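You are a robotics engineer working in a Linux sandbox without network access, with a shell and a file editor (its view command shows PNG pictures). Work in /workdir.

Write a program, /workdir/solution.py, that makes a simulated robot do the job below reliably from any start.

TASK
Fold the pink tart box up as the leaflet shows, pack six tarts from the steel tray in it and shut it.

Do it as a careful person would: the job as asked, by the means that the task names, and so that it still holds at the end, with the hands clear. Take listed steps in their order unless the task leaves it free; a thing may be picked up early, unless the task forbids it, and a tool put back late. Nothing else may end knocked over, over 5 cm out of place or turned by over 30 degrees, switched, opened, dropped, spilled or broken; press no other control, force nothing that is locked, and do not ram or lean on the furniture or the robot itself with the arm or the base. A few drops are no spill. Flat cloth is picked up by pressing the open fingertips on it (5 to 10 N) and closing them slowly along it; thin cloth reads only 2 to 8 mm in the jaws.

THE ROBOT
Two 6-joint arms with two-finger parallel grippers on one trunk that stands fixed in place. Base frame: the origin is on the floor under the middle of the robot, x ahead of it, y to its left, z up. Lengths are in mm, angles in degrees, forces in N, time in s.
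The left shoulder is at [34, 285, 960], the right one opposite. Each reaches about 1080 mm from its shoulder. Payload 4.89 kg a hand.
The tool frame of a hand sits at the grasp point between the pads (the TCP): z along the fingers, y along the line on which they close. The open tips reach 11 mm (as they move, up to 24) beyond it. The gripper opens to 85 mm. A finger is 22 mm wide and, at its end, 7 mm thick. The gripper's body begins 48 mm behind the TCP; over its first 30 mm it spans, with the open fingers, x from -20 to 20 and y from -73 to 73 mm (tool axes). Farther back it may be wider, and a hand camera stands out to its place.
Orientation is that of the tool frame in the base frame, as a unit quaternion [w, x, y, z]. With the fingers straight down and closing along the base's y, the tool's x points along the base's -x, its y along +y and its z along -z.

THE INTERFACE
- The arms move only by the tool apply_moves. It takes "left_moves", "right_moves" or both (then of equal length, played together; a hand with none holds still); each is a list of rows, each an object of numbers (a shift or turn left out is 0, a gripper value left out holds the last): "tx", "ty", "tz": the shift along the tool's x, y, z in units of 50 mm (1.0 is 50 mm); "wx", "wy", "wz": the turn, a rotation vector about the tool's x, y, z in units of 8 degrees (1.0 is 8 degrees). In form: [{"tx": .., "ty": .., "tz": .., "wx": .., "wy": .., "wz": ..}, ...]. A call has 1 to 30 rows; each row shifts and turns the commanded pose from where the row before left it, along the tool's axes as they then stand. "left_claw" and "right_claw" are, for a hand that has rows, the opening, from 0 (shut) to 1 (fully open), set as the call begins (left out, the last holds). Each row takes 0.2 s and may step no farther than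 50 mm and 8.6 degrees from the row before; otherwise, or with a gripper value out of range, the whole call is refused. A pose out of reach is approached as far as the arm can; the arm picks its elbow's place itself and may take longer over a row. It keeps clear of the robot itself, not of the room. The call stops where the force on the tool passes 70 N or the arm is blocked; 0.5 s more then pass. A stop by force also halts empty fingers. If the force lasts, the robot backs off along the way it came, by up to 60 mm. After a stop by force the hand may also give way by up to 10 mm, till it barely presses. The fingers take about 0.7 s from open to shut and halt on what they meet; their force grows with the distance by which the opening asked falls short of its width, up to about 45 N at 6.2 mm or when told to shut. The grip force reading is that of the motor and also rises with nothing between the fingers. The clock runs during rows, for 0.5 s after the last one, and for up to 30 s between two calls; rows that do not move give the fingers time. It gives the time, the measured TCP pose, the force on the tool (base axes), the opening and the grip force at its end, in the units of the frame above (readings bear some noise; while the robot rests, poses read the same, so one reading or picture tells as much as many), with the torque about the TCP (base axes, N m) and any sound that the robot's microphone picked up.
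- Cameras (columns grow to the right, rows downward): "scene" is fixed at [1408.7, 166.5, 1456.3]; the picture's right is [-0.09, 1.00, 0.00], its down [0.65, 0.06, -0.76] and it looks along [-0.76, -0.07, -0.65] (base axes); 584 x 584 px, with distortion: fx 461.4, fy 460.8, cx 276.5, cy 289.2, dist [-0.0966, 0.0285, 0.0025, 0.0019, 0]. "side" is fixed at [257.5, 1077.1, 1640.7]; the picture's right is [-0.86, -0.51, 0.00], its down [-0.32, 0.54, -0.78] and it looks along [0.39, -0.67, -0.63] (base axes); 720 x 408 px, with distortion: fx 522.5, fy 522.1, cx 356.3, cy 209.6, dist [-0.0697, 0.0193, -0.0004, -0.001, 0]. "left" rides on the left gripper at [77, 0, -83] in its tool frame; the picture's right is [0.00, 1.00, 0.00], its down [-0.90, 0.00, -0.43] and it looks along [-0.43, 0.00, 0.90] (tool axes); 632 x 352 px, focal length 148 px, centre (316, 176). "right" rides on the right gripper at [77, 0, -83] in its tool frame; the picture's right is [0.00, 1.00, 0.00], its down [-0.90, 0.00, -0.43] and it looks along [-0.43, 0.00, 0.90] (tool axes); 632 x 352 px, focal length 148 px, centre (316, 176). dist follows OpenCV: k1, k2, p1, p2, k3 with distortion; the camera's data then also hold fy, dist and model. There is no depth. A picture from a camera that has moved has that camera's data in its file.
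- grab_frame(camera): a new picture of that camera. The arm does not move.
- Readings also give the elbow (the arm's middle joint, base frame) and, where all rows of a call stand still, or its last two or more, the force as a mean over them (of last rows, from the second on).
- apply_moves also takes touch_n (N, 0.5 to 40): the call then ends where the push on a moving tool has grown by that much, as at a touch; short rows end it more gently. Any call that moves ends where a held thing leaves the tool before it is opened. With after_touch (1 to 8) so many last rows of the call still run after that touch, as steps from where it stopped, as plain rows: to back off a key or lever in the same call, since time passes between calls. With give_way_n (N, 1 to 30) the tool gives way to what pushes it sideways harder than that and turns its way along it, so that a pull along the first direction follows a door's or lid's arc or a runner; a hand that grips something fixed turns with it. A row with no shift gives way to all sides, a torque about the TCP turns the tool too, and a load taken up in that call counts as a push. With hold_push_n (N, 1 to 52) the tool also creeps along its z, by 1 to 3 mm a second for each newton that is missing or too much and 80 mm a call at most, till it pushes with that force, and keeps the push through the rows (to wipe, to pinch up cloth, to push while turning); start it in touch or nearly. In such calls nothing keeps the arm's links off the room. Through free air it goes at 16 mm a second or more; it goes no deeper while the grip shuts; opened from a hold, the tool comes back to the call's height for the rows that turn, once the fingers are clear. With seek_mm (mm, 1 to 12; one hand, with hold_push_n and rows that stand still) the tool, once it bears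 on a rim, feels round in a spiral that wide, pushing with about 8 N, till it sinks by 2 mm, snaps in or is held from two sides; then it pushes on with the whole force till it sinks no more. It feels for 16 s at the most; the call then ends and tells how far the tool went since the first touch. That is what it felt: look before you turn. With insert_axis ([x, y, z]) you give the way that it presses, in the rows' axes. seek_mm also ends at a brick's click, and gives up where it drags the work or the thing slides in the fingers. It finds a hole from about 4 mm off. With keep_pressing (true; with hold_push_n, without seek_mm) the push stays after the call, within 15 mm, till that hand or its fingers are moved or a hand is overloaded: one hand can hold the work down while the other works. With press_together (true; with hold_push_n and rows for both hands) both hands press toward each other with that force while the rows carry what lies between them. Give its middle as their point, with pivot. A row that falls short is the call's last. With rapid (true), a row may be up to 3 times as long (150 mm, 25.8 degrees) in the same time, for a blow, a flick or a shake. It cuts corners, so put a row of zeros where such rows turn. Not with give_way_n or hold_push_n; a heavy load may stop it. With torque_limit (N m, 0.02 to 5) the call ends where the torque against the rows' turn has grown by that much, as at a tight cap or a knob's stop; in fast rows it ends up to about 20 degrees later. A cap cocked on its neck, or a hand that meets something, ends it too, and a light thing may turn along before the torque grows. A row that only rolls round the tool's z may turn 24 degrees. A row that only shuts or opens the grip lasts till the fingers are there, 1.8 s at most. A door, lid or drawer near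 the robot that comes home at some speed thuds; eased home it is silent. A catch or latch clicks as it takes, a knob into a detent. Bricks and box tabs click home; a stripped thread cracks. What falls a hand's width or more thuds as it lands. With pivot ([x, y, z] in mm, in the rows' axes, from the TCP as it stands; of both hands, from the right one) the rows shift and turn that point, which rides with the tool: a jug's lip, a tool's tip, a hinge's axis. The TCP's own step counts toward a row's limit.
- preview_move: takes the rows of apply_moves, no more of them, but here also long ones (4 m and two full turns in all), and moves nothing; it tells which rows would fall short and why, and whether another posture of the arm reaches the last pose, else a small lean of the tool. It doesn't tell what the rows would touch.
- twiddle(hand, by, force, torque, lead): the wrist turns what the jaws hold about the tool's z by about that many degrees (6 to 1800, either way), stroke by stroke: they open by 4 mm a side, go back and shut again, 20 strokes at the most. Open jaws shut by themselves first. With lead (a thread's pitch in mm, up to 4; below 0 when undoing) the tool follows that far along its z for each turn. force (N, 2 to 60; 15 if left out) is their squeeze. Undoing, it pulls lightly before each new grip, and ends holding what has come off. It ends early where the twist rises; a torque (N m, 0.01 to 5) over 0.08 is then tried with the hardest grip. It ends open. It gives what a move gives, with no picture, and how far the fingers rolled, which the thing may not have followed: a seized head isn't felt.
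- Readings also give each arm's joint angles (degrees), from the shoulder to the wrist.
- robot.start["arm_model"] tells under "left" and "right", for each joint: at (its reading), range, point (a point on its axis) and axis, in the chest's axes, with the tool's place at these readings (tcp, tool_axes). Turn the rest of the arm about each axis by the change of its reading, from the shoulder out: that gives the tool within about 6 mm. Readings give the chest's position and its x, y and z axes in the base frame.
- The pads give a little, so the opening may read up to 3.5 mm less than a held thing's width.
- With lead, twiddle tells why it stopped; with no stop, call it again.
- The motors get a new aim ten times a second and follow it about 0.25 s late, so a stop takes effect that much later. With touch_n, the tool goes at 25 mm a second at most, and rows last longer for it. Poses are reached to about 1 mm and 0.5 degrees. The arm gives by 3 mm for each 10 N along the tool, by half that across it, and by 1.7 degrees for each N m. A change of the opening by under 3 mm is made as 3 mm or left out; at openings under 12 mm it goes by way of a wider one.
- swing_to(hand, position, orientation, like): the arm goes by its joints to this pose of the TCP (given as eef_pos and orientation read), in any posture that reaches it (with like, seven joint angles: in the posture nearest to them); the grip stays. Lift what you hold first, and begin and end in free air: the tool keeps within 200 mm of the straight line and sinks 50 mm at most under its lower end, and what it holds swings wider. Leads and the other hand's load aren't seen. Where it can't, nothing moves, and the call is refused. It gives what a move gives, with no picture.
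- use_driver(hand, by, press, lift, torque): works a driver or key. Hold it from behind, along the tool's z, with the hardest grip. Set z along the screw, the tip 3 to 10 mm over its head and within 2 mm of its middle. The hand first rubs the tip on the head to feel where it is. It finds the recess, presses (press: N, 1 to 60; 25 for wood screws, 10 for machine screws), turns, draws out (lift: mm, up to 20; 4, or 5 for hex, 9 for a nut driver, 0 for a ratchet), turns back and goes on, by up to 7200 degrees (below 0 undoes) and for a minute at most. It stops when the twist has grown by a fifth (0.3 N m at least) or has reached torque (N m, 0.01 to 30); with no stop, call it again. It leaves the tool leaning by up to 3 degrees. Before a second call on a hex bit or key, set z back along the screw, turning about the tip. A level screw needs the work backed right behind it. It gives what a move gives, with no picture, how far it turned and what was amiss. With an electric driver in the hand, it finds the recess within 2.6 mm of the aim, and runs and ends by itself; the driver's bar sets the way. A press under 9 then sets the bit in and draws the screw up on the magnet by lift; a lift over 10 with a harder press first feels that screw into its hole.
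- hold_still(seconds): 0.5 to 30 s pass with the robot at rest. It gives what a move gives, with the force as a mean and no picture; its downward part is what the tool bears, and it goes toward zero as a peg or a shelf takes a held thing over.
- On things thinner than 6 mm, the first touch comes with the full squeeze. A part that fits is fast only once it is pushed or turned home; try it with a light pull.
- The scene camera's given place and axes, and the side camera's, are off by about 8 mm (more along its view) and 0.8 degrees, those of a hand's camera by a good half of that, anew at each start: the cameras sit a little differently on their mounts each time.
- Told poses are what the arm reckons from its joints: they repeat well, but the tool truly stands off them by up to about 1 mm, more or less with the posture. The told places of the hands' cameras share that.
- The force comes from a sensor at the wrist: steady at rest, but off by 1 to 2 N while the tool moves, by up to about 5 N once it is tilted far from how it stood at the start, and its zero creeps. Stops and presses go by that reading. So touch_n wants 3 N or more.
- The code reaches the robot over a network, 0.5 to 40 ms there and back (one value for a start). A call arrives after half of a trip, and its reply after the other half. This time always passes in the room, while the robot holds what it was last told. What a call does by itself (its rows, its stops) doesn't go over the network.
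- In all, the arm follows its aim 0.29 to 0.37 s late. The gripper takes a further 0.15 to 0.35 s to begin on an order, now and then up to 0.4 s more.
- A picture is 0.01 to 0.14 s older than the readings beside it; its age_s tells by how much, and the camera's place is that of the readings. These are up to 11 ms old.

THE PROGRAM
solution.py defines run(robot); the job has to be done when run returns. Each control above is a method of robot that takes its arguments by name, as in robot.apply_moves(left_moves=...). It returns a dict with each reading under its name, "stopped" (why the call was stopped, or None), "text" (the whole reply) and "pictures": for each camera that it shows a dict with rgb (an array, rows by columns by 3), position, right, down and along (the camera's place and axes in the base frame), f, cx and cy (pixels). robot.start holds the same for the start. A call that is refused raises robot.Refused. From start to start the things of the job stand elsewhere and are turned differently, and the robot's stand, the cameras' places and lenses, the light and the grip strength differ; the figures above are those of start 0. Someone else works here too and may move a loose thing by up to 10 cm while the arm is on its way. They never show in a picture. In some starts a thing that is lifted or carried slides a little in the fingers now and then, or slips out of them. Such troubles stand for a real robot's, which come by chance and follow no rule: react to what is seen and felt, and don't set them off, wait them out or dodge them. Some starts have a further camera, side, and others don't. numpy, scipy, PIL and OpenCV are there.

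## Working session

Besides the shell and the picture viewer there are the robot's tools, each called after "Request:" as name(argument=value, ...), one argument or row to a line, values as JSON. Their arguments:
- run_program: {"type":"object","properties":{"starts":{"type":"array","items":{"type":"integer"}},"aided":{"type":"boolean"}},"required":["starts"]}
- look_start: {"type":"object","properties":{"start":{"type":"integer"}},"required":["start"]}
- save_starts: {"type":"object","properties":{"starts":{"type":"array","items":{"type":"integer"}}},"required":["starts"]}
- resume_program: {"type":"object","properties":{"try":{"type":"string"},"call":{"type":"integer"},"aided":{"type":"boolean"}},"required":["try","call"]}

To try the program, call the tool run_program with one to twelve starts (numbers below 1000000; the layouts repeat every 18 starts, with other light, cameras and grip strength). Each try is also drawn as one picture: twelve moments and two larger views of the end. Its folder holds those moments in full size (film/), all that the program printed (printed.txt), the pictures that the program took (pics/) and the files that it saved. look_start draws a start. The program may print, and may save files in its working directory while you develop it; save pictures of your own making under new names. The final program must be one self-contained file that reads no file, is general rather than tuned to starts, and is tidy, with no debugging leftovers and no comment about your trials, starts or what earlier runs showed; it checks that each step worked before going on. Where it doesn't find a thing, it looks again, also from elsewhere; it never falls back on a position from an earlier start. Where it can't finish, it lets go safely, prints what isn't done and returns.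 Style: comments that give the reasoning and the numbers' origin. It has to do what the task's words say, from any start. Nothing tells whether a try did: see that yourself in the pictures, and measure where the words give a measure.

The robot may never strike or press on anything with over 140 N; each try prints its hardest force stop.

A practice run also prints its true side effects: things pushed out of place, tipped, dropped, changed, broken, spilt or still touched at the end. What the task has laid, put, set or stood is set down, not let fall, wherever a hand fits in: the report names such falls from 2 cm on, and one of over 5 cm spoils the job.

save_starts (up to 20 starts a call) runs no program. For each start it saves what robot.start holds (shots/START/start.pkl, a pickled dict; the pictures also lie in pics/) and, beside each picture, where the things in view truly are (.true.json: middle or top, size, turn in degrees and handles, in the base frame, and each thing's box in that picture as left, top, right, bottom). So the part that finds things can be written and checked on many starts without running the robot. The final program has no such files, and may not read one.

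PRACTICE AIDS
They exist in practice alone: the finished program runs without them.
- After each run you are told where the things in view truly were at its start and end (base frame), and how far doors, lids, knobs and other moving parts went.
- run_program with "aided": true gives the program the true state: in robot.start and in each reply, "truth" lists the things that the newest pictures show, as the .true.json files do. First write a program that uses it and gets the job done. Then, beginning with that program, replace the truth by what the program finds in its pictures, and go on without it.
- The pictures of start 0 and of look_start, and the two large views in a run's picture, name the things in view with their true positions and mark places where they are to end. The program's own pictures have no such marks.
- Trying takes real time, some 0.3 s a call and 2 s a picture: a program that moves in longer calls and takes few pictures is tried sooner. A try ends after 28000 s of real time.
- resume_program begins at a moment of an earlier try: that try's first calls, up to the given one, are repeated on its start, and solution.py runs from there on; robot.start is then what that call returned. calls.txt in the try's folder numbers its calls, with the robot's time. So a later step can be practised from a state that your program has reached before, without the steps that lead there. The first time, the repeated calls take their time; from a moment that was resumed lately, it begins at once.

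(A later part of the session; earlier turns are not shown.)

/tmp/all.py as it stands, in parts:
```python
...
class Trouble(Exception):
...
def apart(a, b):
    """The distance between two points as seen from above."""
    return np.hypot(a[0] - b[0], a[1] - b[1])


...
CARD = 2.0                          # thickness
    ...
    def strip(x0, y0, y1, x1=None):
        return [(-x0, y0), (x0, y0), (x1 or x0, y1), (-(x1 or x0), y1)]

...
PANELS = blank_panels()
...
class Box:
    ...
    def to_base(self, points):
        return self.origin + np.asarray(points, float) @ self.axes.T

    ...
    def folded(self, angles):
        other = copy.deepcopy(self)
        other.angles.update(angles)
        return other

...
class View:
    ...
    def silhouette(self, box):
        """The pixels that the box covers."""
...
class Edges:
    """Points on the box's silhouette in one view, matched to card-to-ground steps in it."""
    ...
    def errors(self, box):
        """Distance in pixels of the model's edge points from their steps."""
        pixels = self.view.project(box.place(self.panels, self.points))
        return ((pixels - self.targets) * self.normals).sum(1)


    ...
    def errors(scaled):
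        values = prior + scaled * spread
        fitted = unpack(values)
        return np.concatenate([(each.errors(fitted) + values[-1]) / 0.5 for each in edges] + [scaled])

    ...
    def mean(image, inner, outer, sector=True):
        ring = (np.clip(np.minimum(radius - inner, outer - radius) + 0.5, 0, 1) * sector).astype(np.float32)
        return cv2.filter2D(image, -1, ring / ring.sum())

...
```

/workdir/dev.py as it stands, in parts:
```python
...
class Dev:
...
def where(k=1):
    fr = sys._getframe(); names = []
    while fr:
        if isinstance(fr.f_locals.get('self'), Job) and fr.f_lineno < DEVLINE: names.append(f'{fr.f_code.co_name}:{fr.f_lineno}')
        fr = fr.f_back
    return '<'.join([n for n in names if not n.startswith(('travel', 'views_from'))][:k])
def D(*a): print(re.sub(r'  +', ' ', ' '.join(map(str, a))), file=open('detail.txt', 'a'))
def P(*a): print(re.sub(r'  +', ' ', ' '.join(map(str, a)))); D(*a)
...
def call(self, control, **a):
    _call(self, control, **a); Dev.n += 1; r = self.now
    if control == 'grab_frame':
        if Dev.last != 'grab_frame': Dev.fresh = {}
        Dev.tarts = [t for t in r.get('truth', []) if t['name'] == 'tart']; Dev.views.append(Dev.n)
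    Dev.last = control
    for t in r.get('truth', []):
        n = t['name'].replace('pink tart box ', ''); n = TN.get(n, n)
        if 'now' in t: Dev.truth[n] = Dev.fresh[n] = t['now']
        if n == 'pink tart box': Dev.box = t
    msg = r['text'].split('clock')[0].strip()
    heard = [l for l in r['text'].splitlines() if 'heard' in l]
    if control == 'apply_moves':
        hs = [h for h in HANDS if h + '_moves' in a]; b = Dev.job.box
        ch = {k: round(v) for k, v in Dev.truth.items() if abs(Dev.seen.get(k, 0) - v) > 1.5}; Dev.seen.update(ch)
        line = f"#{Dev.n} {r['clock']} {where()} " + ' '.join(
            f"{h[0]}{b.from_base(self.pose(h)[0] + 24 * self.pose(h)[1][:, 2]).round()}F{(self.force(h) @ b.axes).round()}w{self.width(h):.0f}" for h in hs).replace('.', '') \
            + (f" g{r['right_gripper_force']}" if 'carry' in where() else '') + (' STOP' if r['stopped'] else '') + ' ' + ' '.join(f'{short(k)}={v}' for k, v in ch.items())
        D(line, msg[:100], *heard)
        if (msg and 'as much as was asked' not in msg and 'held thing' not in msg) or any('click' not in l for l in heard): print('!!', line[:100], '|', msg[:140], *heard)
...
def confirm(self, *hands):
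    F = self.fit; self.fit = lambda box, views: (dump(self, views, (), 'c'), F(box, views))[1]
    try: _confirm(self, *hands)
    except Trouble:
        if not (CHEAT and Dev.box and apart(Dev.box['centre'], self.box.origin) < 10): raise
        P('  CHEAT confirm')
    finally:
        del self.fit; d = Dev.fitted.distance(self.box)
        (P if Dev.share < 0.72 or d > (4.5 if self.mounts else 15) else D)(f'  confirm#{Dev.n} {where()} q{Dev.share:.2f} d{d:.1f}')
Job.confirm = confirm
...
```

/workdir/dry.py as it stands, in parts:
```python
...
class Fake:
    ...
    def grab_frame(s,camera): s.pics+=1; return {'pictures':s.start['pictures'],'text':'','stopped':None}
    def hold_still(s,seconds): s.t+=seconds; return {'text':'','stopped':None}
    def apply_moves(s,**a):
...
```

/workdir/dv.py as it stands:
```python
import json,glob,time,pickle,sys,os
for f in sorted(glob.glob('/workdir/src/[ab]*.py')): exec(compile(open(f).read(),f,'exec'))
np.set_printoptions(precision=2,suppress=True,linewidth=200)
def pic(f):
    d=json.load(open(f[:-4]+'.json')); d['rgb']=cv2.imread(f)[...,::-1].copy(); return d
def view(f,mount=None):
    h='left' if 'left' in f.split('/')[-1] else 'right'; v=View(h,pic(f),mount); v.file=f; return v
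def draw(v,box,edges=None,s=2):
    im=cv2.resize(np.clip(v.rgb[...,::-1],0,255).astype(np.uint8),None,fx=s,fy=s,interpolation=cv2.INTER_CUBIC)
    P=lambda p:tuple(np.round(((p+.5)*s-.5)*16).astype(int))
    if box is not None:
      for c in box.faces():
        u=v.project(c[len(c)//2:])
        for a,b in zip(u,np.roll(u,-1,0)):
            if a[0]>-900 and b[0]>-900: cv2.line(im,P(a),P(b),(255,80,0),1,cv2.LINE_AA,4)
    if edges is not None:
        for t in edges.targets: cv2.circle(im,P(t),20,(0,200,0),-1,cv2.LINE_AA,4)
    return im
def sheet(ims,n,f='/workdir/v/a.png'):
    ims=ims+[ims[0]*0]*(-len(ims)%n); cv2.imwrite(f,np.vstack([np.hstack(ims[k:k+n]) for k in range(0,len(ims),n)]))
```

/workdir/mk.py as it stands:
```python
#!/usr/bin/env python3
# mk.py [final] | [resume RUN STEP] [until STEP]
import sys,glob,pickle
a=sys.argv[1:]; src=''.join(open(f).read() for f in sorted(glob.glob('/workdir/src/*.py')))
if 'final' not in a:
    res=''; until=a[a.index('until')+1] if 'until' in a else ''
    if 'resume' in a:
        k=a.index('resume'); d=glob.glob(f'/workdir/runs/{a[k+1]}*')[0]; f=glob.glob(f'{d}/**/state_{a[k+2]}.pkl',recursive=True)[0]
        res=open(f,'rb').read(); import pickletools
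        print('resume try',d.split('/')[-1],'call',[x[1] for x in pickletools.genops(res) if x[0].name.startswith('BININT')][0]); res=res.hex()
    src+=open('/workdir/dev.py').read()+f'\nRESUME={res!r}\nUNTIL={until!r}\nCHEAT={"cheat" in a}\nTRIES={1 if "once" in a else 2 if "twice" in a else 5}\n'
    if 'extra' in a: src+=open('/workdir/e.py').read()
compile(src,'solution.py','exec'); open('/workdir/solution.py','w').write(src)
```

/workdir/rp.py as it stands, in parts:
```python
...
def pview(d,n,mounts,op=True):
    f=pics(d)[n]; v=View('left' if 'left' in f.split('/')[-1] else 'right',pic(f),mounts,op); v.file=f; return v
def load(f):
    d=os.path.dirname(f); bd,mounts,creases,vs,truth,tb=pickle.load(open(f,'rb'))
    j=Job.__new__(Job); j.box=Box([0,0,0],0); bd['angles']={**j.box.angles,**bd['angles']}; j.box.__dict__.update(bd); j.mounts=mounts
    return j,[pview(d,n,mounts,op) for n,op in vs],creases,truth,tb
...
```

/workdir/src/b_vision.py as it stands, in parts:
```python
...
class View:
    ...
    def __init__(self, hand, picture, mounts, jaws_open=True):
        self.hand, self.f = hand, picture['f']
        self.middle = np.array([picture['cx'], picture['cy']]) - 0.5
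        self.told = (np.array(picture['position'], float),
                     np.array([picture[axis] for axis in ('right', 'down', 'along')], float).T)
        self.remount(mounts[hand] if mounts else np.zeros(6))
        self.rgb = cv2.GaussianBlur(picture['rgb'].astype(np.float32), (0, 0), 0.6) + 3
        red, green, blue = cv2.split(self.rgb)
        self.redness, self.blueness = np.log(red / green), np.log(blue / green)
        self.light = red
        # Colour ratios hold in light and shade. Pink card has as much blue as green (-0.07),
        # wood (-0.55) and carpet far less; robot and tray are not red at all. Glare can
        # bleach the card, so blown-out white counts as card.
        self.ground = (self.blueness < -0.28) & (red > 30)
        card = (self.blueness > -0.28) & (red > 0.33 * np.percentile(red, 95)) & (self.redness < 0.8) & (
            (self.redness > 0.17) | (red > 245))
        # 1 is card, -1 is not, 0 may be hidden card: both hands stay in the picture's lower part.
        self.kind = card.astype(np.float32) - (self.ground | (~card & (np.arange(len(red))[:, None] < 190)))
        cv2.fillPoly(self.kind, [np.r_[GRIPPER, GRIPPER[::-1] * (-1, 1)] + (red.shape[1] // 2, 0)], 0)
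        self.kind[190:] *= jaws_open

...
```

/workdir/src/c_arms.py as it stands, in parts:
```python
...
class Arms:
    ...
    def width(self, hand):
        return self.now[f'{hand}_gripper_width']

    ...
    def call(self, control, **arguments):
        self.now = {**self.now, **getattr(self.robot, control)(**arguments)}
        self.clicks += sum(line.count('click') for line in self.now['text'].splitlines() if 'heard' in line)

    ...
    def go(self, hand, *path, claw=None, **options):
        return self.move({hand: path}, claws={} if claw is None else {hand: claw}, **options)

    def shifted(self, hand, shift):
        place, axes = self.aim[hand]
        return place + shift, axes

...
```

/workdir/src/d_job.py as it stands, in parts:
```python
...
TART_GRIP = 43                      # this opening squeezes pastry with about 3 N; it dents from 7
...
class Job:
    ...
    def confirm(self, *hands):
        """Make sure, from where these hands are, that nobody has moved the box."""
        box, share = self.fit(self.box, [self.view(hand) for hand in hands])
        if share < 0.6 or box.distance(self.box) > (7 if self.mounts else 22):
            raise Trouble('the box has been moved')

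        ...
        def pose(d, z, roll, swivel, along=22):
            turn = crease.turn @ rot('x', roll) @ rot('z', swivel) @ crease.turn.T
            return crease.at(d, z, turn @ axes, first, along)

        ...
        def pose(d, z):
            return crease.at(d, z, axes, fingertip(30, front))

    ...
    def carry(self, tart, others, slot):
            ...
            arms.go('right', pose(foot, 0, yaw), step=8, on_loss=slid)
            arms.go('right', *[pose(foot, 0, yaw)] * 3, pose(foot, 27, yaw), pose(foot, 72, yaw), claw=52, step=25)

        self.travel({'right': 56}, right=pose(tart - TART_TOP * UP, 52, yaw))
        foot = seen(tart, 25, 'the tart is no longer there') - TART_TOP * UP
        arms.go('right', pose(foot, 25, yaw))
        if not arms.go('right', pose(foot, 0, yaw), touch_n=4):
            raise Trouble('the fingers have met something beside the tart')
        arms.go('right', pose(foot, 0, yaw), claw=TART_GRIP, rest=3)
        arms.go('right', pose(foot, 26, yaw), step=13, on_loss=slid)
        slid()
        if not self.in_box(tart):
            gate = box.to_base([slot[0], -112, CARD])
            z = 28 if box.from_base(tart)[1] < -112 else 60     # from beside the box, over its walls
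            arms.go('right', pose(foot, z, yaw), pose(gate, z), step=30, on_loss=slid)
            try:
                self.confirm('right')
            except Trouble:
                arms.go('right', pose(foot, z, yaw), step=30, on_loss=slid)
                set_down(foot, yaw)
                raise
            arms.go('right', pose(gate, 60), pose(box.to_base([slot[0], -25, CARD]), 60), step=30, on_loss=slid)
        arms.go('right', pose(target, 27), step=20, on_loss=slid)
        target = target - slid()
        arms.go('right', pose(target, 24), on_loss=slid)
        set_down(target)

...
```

View /workdir/v/a.png

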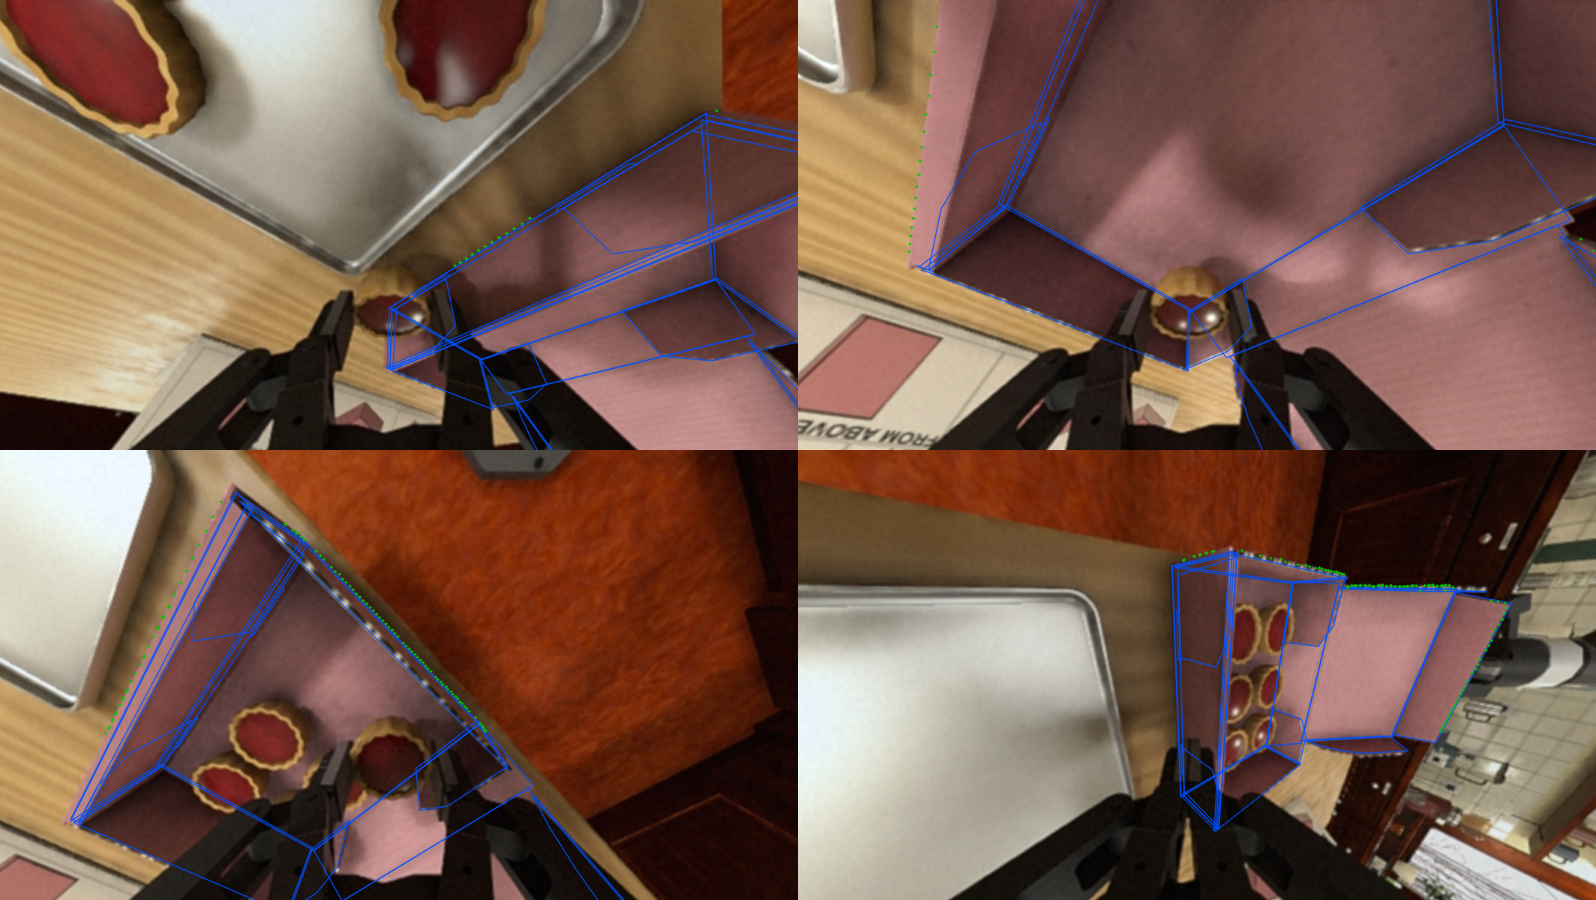

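```bash
cd /workdir && cat > kv.py <<'EOF'
# kv.py RUNDIR calls...: picture | kind | blueness
import sys; A=sys.argv[1:]
exec(open('/workdir/rp.py').read().split("if __name__")[0])
d=glob.glob(f'runs/{A[0]}*')[0]; ims=[]
for n in map(int,A[1:]):
    v=pview(d,n,None); g=lambda a:cv2.cvtColor(np.clip(a,0,255).astype(np.uint8),cv2.COLOR_GRAY2BGR)
    ims+=[np.clip(v.rgb[...,::-1],0,255).astype(np.uint8),g(127+127*v.kind),cv2.applyColorMap(np.clip((v.blueness+.6)*400,0,255).astype(np.uint8),cv2.COLORMAP_JET)]
sheet([i[:280,50:582] for i in ims],3)
EOF
python3 kv.py 048_start4 253 362 210 167
```

```text
(no output)
```

View /workdir/v/a.png

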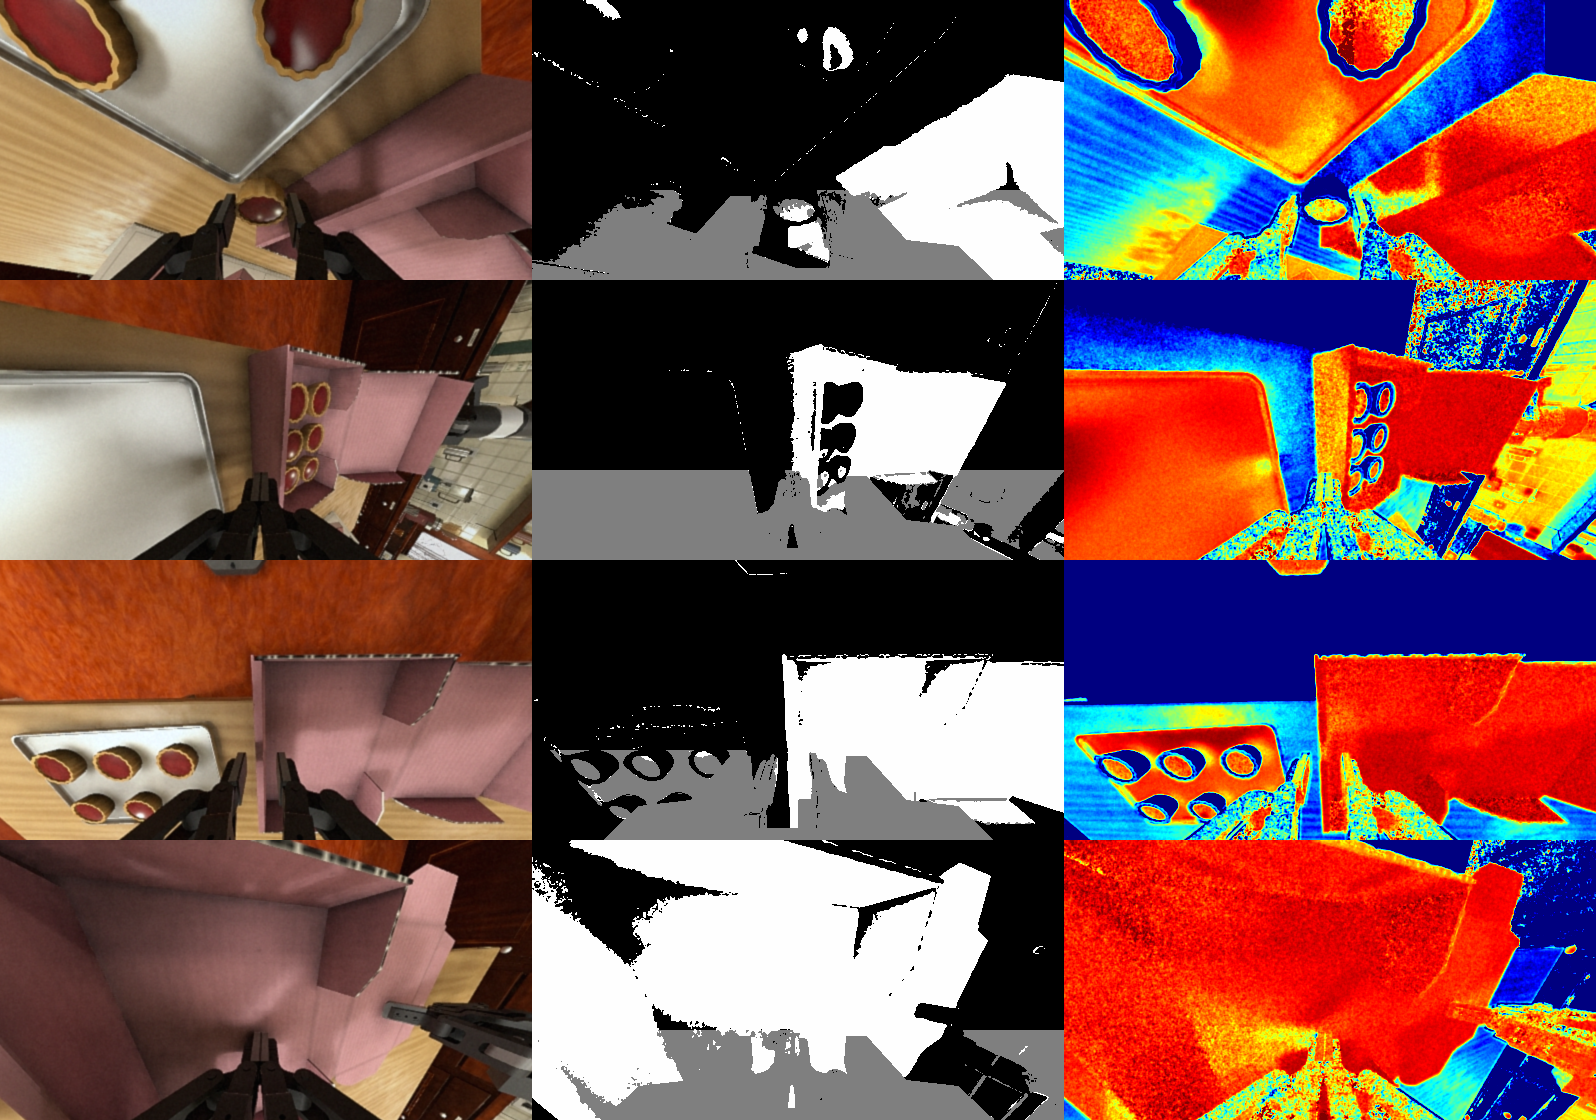

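```bash
cd /workdir && python3 - <<'EOF'
import sys; sys.argv=['x']
exec(open('/workdir/rp.py').read().split("if __name__")[0])
d='runs/048_start4'; ims=[]
for n in (253,362,333,273):
    j,(v,),*_=load(d+f'/c{n}.pkl')
    e=Edges(v,j.box,8); print(n,len(e.sides),len(e.panels),{list(PANELS)[k]:(int((e.panels==k).sum()),e.errors(j.box)[e.panels==k].mean().round(1)) for k in set(e.panels)})
    im=np.dstack([127+127*v.kind,v.silhouette(j.box)*255,127+127*v.kind]).astype(np.uint8); im=cv2.resize(im,None,fx=2,fy=2,interpolation=0)
    for t in e.targets: cv2.circle(im,tuple((t*2+.5).astype(int)),1,(0,0,255),-1)
    ims.append(im[:420,400:1200])
sheet(ims,2)
EOF
```

```text
253 192 66 {'near side': (8, np.float64(6.1)), 'base': (25, np.float64(2.4)), 'front wall': (33, np.float64(1.0))}
362 315 167 {'base': (9, np.float64(7.4)), 'front wall': (11, np.float64(1.0)), 'lid': (26, np.float64(-1.3)), 'flap': (32, np.float64(1.2)), 'near side': (35, np.float64(0.5)), 'near wing': (48, np.float64(-0.2)), 'near front ear': (6, np.float64(-3.5))}
333 237 0 {}
273 222 44 {'near side': (13, np.float64(-1.6)), 'base': (11, np.float64(3.7)), 'near front ear': (1, np.float64(-3.8)), 'front wall': (19, np.float64(1.1))}
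```

View /workdir/v/a.png

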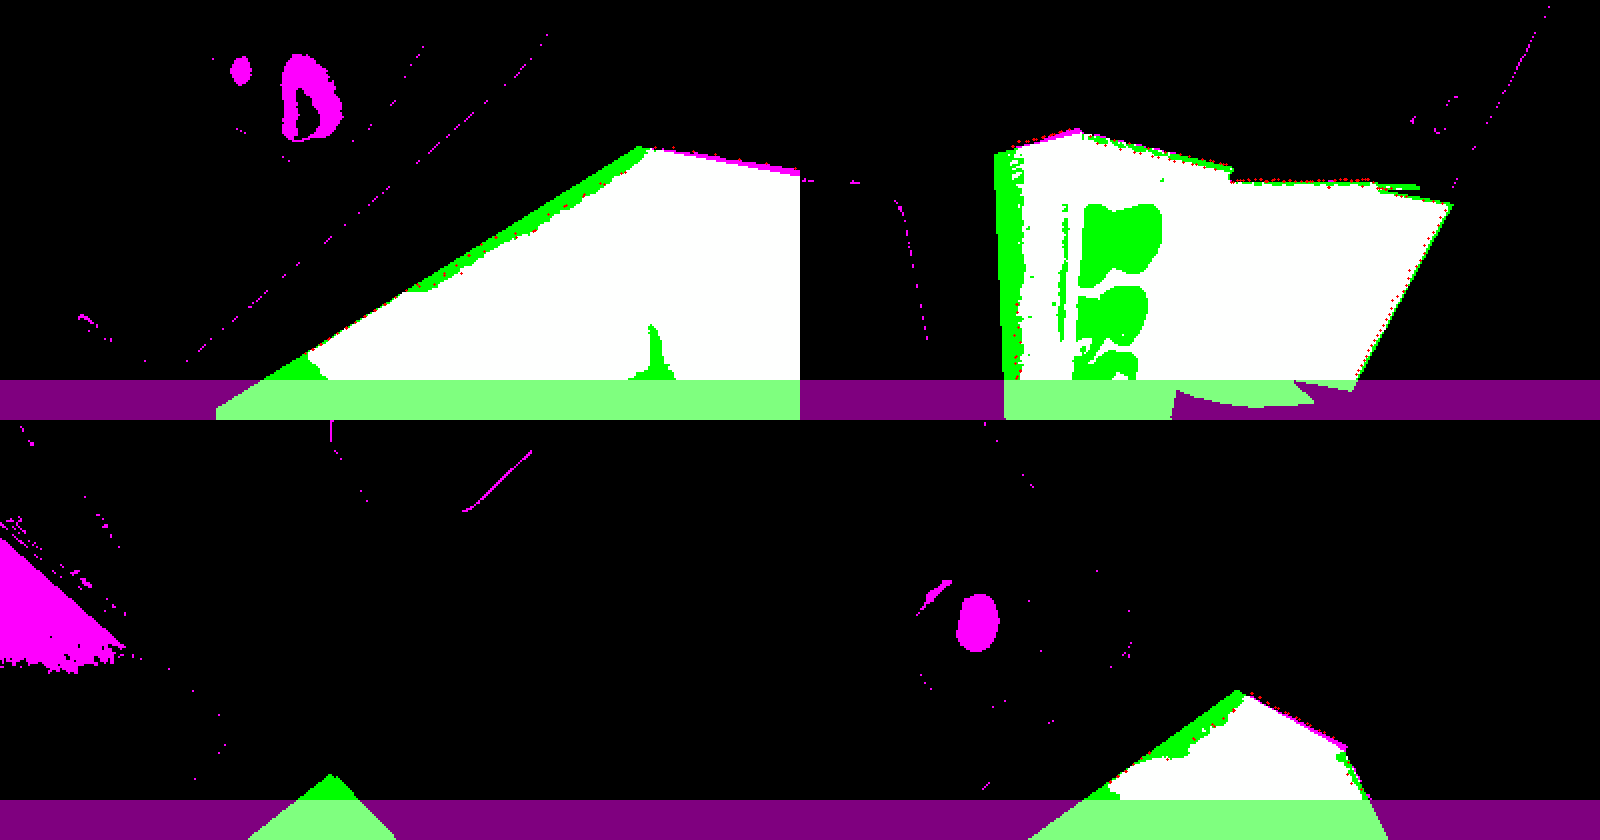

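```bash
cd /workdir && cat > t13.py <<'EOF'
import sys; A=sys.argv[1:]
exec(open('/workdir/rp.py').read().split("if __name__")[0])
# colour of pixels inside / outside the true silhouette, by relative brightness
I=[];O=[]
for f in sorted(glob.glob('runs/048*/[mc]*.pkl')):
    j,vs,cr,truth,tb=load(f)
    if not j.mounts or not tb: continue
    b=j.box.folded({k:v for k,v in truth.items() if k in cr})
    if apart(b.origin,tb['centre'])>3: continue
    for v in vs:
        s=v.silhouette(b); k=np.ones((15,15),np.uint8); i=cv2.erode(s,k)[:190]>0; o=(cv2.dilate(s,np.ones((41,41),np.uint8))-cv2.dilate(s,k))[:190]>0
        F=np.dstack([v.light/np.percentile(v.light,95),v.redness,v.blueness])[:190]; I.append(F[i][::5]); O.append(F[o][::2])
I=np.vstack(I);O=np.vstack(O)
for lo,hi in zip([0,.1,.15,.2,.24,.28,.33,.4],[.1,.15,.2,.24,.28,.33,.4,.5]):
    out=''
    for X in(I,O):
        m=(X[:,0]>=lo)&(X[:,0]<hi); c=m&(X[:,2]>-.28)&(X[:,1]<.8)&(X[:,1]>.17); c2=c&(X[:,1]>.33)&(X[:,1]<.7)
        out+=f' | {m.mean()*100:.2f}% cardlike {c.mean()*100:.2f}% strict {c2.mean()*100:.2f}% r{np.percentile(X[c,1],[5,50,95])} b{np.percentile(X[c,2],[5,50,95])}'
    print(lo,out)
EOF
python3 t13.py
```

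```text
0  | 0.02% cardlike 0.01% strict 0.01% r[0.32 0.47 0.62] b[-0.27 -0.21 -0.11] | 0.65% cardlike 0.08% strict 0.04% r[0.19 0.33 0.62] b[-0.27 -0.2  -0.04]
0.1  | 0.08% cardlike 0.05% strict 0.03% r[0.23 0.42 0.66] b[-0.27 -0.19 -0.04] | 2.49% cardlike 0.33% strict 0.04% r[0.18 0.24 0.37] b[-0.27 -0.22 -0.14]
0.15  | 0.22% cardlike 0.15% strict 0.09% r[0.18 0.37 0.63] b[-0.26 -0.16 -0.02] | 3.48% cardlike 0.91% strict 0.04% r[0.17 0.22 0.33] b[-0.26 -0.19 -0.12]
0.2  | 0.23% cardlike 0.18% strict 0.15% r[0.2  0.5  0.66] b[-0.22 -0.07  0.01] | 1.56% cardlike 0.39% strict 0.02% r[0.17 0.2  0.34] b[-0.23 -0.17 -0.1 ]
0.24  | 0.57% cardlike 0.52% strict 0.50% r[0.37 0.5  0.66] b[-0.18 -0.05  0.01] | 1.17% cardlike 0.13% strict 0.03% r[0.17 0.22 0.44] b[-0.27 -0.18 -0.13]
0.28  | 1.42% cardlike 1.36% strict 1.32% r[0.38 0.51 0.65] b[-0.16 -0.05  0.  ] | 1.58% cardlike 0.11% strict 0.03% r[0.18 0.27 0.49] b[-0.26 -0.17 -0.1 ]
0.33  | 4.14% cardlike 3.94% strict 3.87% r[0.39 0.51 0.64] b[-0.22 -0.07 -0.01] | 5.19% cardlike 0.19% strict 0.13% r[0.19 0.59 0.68] b[-0.26 -0.2   0.  ]
0.4  | 9.62% cardlike 9.27% strict 9.17% r[0.38 0.49 0.61] b[-0.17 -0.07 -0.01] | 7.54% cardlike 0.15% strict 0.07% r[0.18 0.34 0.7 ] b[-0.26 -0.18  0.05]
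```

```bash
cd /workdir && python3 rp.py 048 > /tmp/r0.txt; cat > /tmp/p.py <<'EOF'
s=open('/workdir/src/b_vision.py').read()
old=s[s.index("        # Colour ratios hold"):s.index("        # 1 is card, -1")]
new='''        # Colour ratios hold in light and shade. Pink card has as much blue as green (-0.07),
        # wood (-0.55) and carpet far less. The tray is not red, the dark robot only a little
        # (0.3), card in shade more (0.5). Glare can bleach the card, so blown-out white counts too.
        self.ground = (self.blueness < -0.28) & (red > 30)
        bright = red / np.percentile(red, 95)
        card = (self.blueness > -0.28) & (self.redness < 0.8) & (bright > 0.15) & (
            (self.redness > np.where(bright > 0.33, 0.17, 0.36)) | (red > 245))
'''
s=s.replace(old,new); open('/workdir/src/b_vision.py','w').write(s)
EOF
python3 /tmp/p.py; python3 rp.py 048 > /tmp/r1.txt; paste <(cut -d' ' -f1-4 /tmp/r0.txt | cut -c10-) <(cut -d' ' -f3- /tmp/r1.txt) | tr -s ' '
```

```text
4 c005 q0.97 d1.0	q0.97 d1.0 [ 0.5 -1.6] 0.3
4 c009 q0.93 d1.0	q0.93 d1.0 [ 0.4 -1.7] 0.4
4 m015 q0.96 d9.1	q0.96 d9.2 [ 0.7 -1.2] 0.7
4 c020 q0.97 d0.9	q0.97 d0.9 [ 0.3 -1.1] 0.5
4 c024 q0.92 d0.7	q0.91 d0.7 [ 0.3 -1.2] 0.5
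4 m029 q0.96 d1.8	q0.96 d1.8 [ 0.8 -1.9] 0.4
4 c049 q0.95 d0.9	q0.95 d0.9 [ 0.1 -0.9] 0.1
4 c052 q0.94 d1.0	q0.94 d1.0 [ 0.3 -0.8] 0.1
4 m063 q0.94 d7.1	q0.94 d7.1 [-0. -1.5] -0.1 ns=91/88 nbe=-39/-40
4 m074 q0.94 d3.1	q0.94 d3.1 [ 0.3 -1.2] -0.4 fs=90/87 fbe=-39/-40
4 c089 q0.92 d1.5	q0.92 d1.5 [ 0.3 -0.3] -0.3
4 c092 q0.90 d1.7	q0.90 d1.7 [ 0.5 -0.1] -0.2
4 m108 q0.95 d1.9	q0.95 d1.9 [1.1 0.4] -0.6 ns=88/89 fs=90/88 nbe=90/91 fbe=90/90 nfe=90/89 ffe=90/90
4 c110 q0.86 d2.2	q0.86 d2.2 [0.2 2. ] -0.3
4 c113 q0.86 d2.4	q0.86 d2.4 [-0.3 2.4] -0.3
4 m121 q0.94 d4.3	q0.94 d4.3 [ 0.8 -0.3] -0.3 wt=70/65
4 c126 q0.89 d1.0	q0.89 d1.0 [0.5 0.2] -0.1
4 c130 q0.79 d2.7	q0.81 d2.8 [2.4 0.3] 0.2
4 m135 q0.94 d2.1	q0.93 d2.1 [ 0.9 -0.5] 0.3
4 c137 q0.92 d0.1	q0.92 d0.1 [ 0.9 -0.6] 0.3
4 c140 q0.93 d0.1	q0.93 d0.1 [-0. -0.5] 0.3
4 m158 q0.96 d3.0	q0.96 d3.0 [ 0.4 -0.1] -0.2 fw=89/90
4 c163 q0.87 d0.9	q0.87 d0.9 [-0.1 -0.7] -0.1
4 c167 q0.68 d2.1	q0.84 d2.0 [ 1.7 -0.3] 0.3
4 m172 q0.94 d7.9	q0.94 d7.9 [ 0.3 -0.6] -0.5
4 c174 q0.90 d0.7	q0.90 d0.7 [ 0.1 -1.1] -0.5
4 c177 q0.90 d0.7	q0.90 d0.7 [ 0.4 -1.2] -0.5
4 m187 q0.90 d2.7	q0.90 d2.7 [ 0.5 -0.4] -0.2 nw=96/94
4 m197 q0.89 d1.6	q0.89 d1.6 [-1.5 -1. ] 0.1 fw=96/94
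4 m207 q0.87 d2.3	q0.88 d0.8 [-1.2 -0.4] 0.2 flap=69/70
4 c210 q0.67 d2.1	q0.64 d3.1 [2.4 2.2] 0.8
4 m222 q0.85 d1.5	q0.89 d1.7 [-1.3 -0.3] 0.2 bw=32/-0 lid=2/0
4 m224 q0.93 d0.5	q0.93 d0.5 [-1.2 -0.6] 0.3
4 m240 q0.95 d0.6	q0.97 d0.8 [-1.5 -0.4] 0.1
4 m242 q0.92 d0.4	q0.93 d0.4 [-1.3 -0.6] 0.2
4 c253 q0.31 d0.0	q0.76 d0.0 [-1.3 -0.5] 0.2
4 m261 q0.92 d0.1	q0.93 d0.2 [-1.2 -0.5] 0.3
4 c273 q0.48 d19.9	q0.80 d2.7 [-3.7 0.3] 0.3
4 m281 q0.92 d0.2	q0.93 d0.3 [-1.3 -0.8] 0.3
4 c293 q0.19 d2.1	q0.68 d2.5 [-2.6 -1.8] -0.1
4 m301 q0.92 d0.9	q0.93 d0.9 [-1.2 -0.6] 0.3
4 c313 q0.27 d7.8	q0.78 d2.2 [-2.3 -0. ] -0.2
4 m321 q0.90 d0.8	q0.93 d0.8 [-1. -0.] 0.2
4 c333 q0.00 d0.0	q0.62 d6.8 [ 0.8 -2.2] -1.7
4 m341 q0.92 d1.1	q0.92 d1.0 [-1.4 -0.7] 0.2
4 c352 q0.00 d0.0	q0.63 d5.8 [ 0.5 -1.6] -1.6
4 m360 q0.92 d1.1	q0.93 d1.1 [-0.9 -0.1] 0.3
4 c362 q0.48 d12.3	q0.74 d2.9 [-3.5 -0.9] 0.4
4 m377 q0.97 d2.2	q0.98 d2.1 [-0.5 0.4] 0.0 bw=87/90 lid=92/92
5 c005 q0.97 d1.9	q0.97 d1.9 [1.1 2.4] 0.2
5 c009 q0.92 d2.1	q0.92 d2.1 [1.3 2.4] 0.3
5 m014 q0.96 d4.7	q0.96 d4.7 [-1.4 1.4] -0.3
5 c034 q0.94 d0.5	q0.94 d0.5 [-0.7 -0.6] -0.2
5 c037 q0.94 d0.5	q0.94 d0.5 [-0.7 -0.3] -0.2
5 m048 q0.95 d5.8	q0.95 d5.8 [-0.8 -1.3] -0.3 ns=91/88 nbe=-39/-40
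5 m059 q0.94 d3.3	q0.94 d3.3 [-0.4 -1.3] 0.6 fs=90/88 fbe=-40/-40
5 c074 q0.93 d1.0	q0.93 d1.0 [-0.9 -0.8] 0.4
5 c077 q0.93 d1.0	q0.93 d1.0 [-1. -1.] 0.4
5 m093 q0.95 d0.3	q0.95 d0.3 [-0.2 -1.5] 0.6 ns=89/89 fs=91/89 nbe=90/89 fbe=90/88 nfe=90/87 ffe=90/89
5 c095 q0.85 d1.4	q0.85 d1.4 [-0.9 -0.7] 0.7
5 c098 q0.86 d1.4	q0.86 d1.4 [-0.9 -0.9] 0.8
5 m106 q0.96 d1.0	q0.96 d1.0 [-0.4 -1.4] 0.5 wt=66/67
5 c111 q0.91 d1.0	q0.92 d1.0 [-0.6 -0.7] 0.4
5 c115 q0.79 d2.7	q0.78 d2.7 [1.3 0.2] 0.7
5 m120 q0.95 d1.1	q0.94 d1.0 [-1.2 -1.2] 0.1
5 c122 q0.92 d1.3	q0.92 d1.3 [-0.4 -1.5] -0.1
5 c125 q0.91 d1.1	q0.91 d1.1 [-0.3 -0.7] 0.0
5 m145 q0.95 d2.3	q0.95 d2.3 [-0.4 -1.6] -0.2 fw=90/90
5 c147 q0.90 d0.5	q0.90 d0.5 [-0.7 -1.5] -0.3
5 c150 q0.90 d0.8	q0.90 d0.8 [-0.6 -1.2] -0.3
5 m160 q0.89 d2.5	q0.89 d2.5 [-0.4 -0.9] 0.2 nw=98/94
5 m170 q0.89 d1.3	q0.89 d1.3 [-2. -0.7] -0.5 fw=97/94
5 m180 q0.86 d1.0	q0.88 d1.1 [-1.9 -1.7] -0.5 flap=69/70
5 c183 q0.72 d1.8	q0.72 d1.8 [-1.7 -3. ] -0.4
5 m195 q0.81 d3.6	q0.81 d3.6 [-1.4 -3.5] 0.2 bw=32/34 lid=2/0
5 m197 q0.90 d1.9	q0.90 d1.9 [ 0.1 -2.5] 0.2
5 c208 q0.31 d3.5	q0.00 d4.6 [-3.6 -5.2] 0.2
5 m216 q0.89 d0.6	q0.89 d0.6 [ 0.4 -2.5] 0.1
5 c227 q0.55 d4.5	q0.80 d4.3 [-3.6 -1.6] 0.2
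5 m235 q0.89 d0.6	q0.89 d0.6 [ 0. -2.8] 0.1
5 c247 q0.35 d3.5	q0.02 d3.7 [-2.8 -4.9] 0.2
5 m255 q0.89 d1.3	q0.89 d1.3 [ 1. -1.4] 0.2
5 c266 q0.55 d5.4	q0.78 d4.1 [-3. -1.7] 0.1
5 m274 q0.88 d0.3	q0.88 d0.3 [ 0.8 -1.5] 0.2
5 c286 q0.67 d7.0	q0.67 d7.0 [ 0.5 -4.4] -1.8
5 m294 q0.89 d0.4	q0.89 d0.4 [ 0.7 -1.8] 0.2
5 c305 q0.63 d3.0	q0.63 d3.0 [-0.8 -2.3] -0.6
5 m313 q0.88 d0.3	q0.88 d0.3 [ 0.9 -1.6] 0.2
5 c315 q0.49 d4.8	q0.77 d4.7 [-3.1 -1.2] 0.5
5 m330 q0.88 d3.3	q0.88 d3.3 [ 0.1 -2.8] 0.2 bw=86/88 lid=93/92
```

```bash
cd /workdir && cat > solution.py <<'EOF'
def run(robot):
    Z=[{'tx':0}]
    def show(tag,r):
        t=[x['centre'] for x in r.get('truth',[]) if x['name']=='tart']
        print(tag,r['clock'],r['right_gripper_width'],r['right_gripper_force'],r['stopped'],'|',r['text'].split('clock')[0][:300])
    show('start',robot.start)
    show('close',robot.apply_moves(right_moves=Z*4,right_claw=43/85))
    for k in range(3): show('hold',robot.hold_still(seconds=0.5))
    show('again',robot.apply_moves(right_moves=Z,right_claw=43/85))
    for k in range(2): show('hold',robot.hold_still(seconds=0.5))
    show('lift',robot.apply_moves(right_moves=[{'tz':-.26}]*2))
    print([x['centre'] for x in robot.grab_frame(camera='right')['truth'] if x['name']=='tart'])
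EOF
```

```text
(no output)
```

Request:
resume_program(
  try="048_start4",
  call=230,
  aided=true,
)

```text
start 4: the program ran to its end; ended at 479 s after 9 calls; force stops 0; side effects: jam tart6 is still touched; picture: runs/049_start4/film.png
truly, at the start (base frame, mm): pink tart box middle [811.0, 294.0, 741.0], turned -21.0 degrees; tart middle [790.0, -61.0, 754.0], turned 71.0 degrees; pink tart box inside top [812.0, 296.0, 742.0], turned -21.0 degrees; tart middle [793.0, -139.0, 754.0], turned 25.0 degrees; tart middle [710.0, -64.0, 754.0], turned 48.0 degrees; tart middle [713.0, -143.0, 754.0], turned 2.0 degrees; tart middle [707.0, 15.0, 754.0], turned 94.0 degrees; tart middle [787.0, 18.0, 754.0], turned 117.0 degrees; pink tart box left side middle [692.0, 339.0, 741.0], turned to 0.0 degrees (shut 90.0, open 0.0); pink tart box left back ear middle [728.0, 434.0, 741.0], turned to 0.0 degrees (shut 90.0, open 0.0); pink tart box left front ear middle [656.0, 244.0, 741.0], turned to -0.0 degrees (shut 90.0, open 0.0); pink tart box left lid wing middle [773.0, 526.0, 741.0], turned to 0.0 degrees (shut 90.0, open 0.0); steel tray middle [750.0, -62.0, 746.0], turned 2.0 degrees; pink tart box back wall middle [847.0, 390.0, 741.0], turned to -0.0 degrees (shut 90.0, open 0.0); pink tart box front wall middle [775.0, 199.0, 741.0], turned to -0.0 degrees (shut 90.0, open 0.0); pink tart box lid middle [882.0, 481.0, 741.0], turned to 0.0 degrees (shut 90.0, open 0.0)
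truly, at the end (base frame, mm): pink tart box middle [745.0, 190.0, 741.0], turned 0.0 degrees; tart middle [790.0, -61.0, 754.0], turned 71.0 degrees; pink tart box inside top [745.0, 191.0, 742.0], turned 0.0 degrees; tart middle [793.0, -139.0, 754.0], turned 25.0 degrees; tart middle [710.0, -64.0, 754.0], turned 48.0 degrees; tart middle [713.0, -143.0, 754.0], turned 2.0 degrees; tart middle [707.0, 15.0, 754.0], turned 94.0 degrees; tart middle [782.0, 13.0, 779.0], turned 117.0 degrees; steel tray middle [750.0, -62.0, 746.0], turned 2.0 degrees; pink tart box wall top middle [745.0, 117.0, 794.0], turned to 95.0 degrees (shut 90.0, open 0.0); pink tart box front wall middle [745.0, 114.0, 768.0], turned to 89.5 degrees (shut 90.0, open 0.0); pink tart box right front ear middle [817.0, 117.0, 767.0], turned to 89.6 degrees (shut 90.0, open 0.0); pink tart box inner wall middle [745.0, 120.0, 767.0], turned to 84.2 degrees (shut 90.0, open 0.0); pink tart box left front ear middle [673.0, 117.0, 767.0], turned to 89.6 degrees (shut 90.0, open 0.0); pink tart box right side middle [846.0, 190.0, 768.0], turned to 90.0 degrees (shut 90.0, open 0.0); pink tart box lid flap middle [744.0, 423.0, 871.0], turned to 69.6 degrees (shut 90.0, open 0.0)
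truly, parts that move: pink tart box left side turns from 90 (shut) to 0 (open) degrees: 0 at the start, -1.5 to 163.7 on the way, 90 at the end; pink tart box left back ear turns from 90 (shut) to 0 (open) degrees: 0 at the start, -79.8 to 166.7 on the way, 90.3 at the end; pink tart box left front ear turns from 90 (shut) to 0 (open) degrees: -0 at the start, -79.8 to 164.5 on the way, 89.6 at the end; pink tart box left lid wing turns from 90 (shut) to 0 (open) degrees: 0 at the start, -1.1 to 172 on the way, 93.8 at the end; pink tart box back wall turns from 90 (shut) to 0 (open) degrees: -0 at the start, -1.3 to -0 on the way, -0.2 at the end; pink tart box front wall turns from 90 (shut) to 0 (open) degrees: -0 at the start, -0.1 to 90.5 on the way, 89.5 at the end; pink tart box lid turns from 90 (shut) to 0 (open) degrees: 0 at the start, -0.3 to 1.8 on the way, -0.3 at the end; pink tart box inner wall turns from 90 (shut) to 0 (open) degrees: -0 at the start, -0 to 107.4 on the way, 84.2 at the end
start 469.0 56.4 0.1 None | 
close 471.7 47.2 0.1 stopped in row 4 (right hand): the held thing left the tool; the commanded pose is now the measured one | 
hold 472.7 41.2 3.7 None | 
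hold 473.7 43.6 1.8 None | 
hold 474.8 43.6 0.6 None | 
again 475.6 43.6 1.0 None | 
hold 476.7 43.6 0.8 None | 
hold 477.7 43.6 1.1 None | 
lift 478.8 43.6 0.9 None | 
[[790.0, -61.0, 754.0], [793.0, -139.0, 754.0], [710.0, -64.0, 754.0], [713.0, -143.0, 754.0], [707.0, 15.0, 754.0], [782.0, 13.0, 779.0]]
```

```bash
cd /workdir
cat > /tmp/p.py <<'EOF'
s=open('/workdir/src/c_arms.py').read()
s=s.replace('''    def shifted(self, hand, shift):''','''    def grip(self, hand, width):
        """Set the opening and wait till it stands: on soft things the jaws hunt for a second or two."""
        self.go(hand, self.aim[hand], claw=width, rest=3)
        for _ in range(6):
            before = self.width(hand)
            self.call('hold_still', seconds=0.5)
            if abs(self.width(hand) - before) < 0.6 and abs(before - width) < 2.5:
                break

    def shifted(self, hand, shift):''')
open('/workdir/src/c_arms.py','w').write(s)
s=open('/workdir/src/d_job.py').read()
s=s.replace("        arms.go('right', pose(foot, 0, yaw), claw=TART_GRIP, rest=3)\n","        arms.grip('right', TART_GRIP)\n")
s=s.replace("gate = box.to_base([slot[0], -112, CARD])","gate = box.to_base([slot[0], -112, CARD])")
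s=s.replace("""            arms.go('right', pose(gate, 60), pose(box.to_base([slot[0], -25, CARD]), 60), step=30, on_loss=slid)
""","""            arms.go('right', pose(gate, 60), pose(box.to_base([slot[0], -25, CARD]), 60), step=30, on_loss=slid)
            self.confirm('right')
            self.confirm('left')
""")
open('/workdir/src/d_job.py','w').write(s)
s=open('/workdir/dev.py').read()
s=s.replace("        P('  CHEAT confirm')\n","        D('  CHEAT confirm')\n")
s=s.replace("(P if Dev.share < 0.72 or d >","(D if 'carry' in where() else P if Dev.share < 0.7 or d >").replace("(4.5 if self.mounts else 15)","(5 if self.mounts else 15)")
s=s.replace("' STOP' if r['stopped'] else ''","' STOP' + r['stopped'][14:17] + r['stopped'].split(': ')[-1][:12] if r['stopped'] else ''")
s=s.replace("    msg = r['text'].split('clock')[0].strip()\n","    msg = (r['text'].split('clock')[0] + (r['stopped'] or '')).strip()\n")
s=s.replace("D(line, msg[:100], *heard)","D(line, msg[:100] if not r['stopped'] else '', *heard)")
open('/workdir/dev.py','w').write(s)
EOF
python3 /tmp/p.py; python3 dry.py 5 && python3 mk.py cheat twice
```

```text
5  [596. 130.] [645.  60.] 452 s 231 91
```

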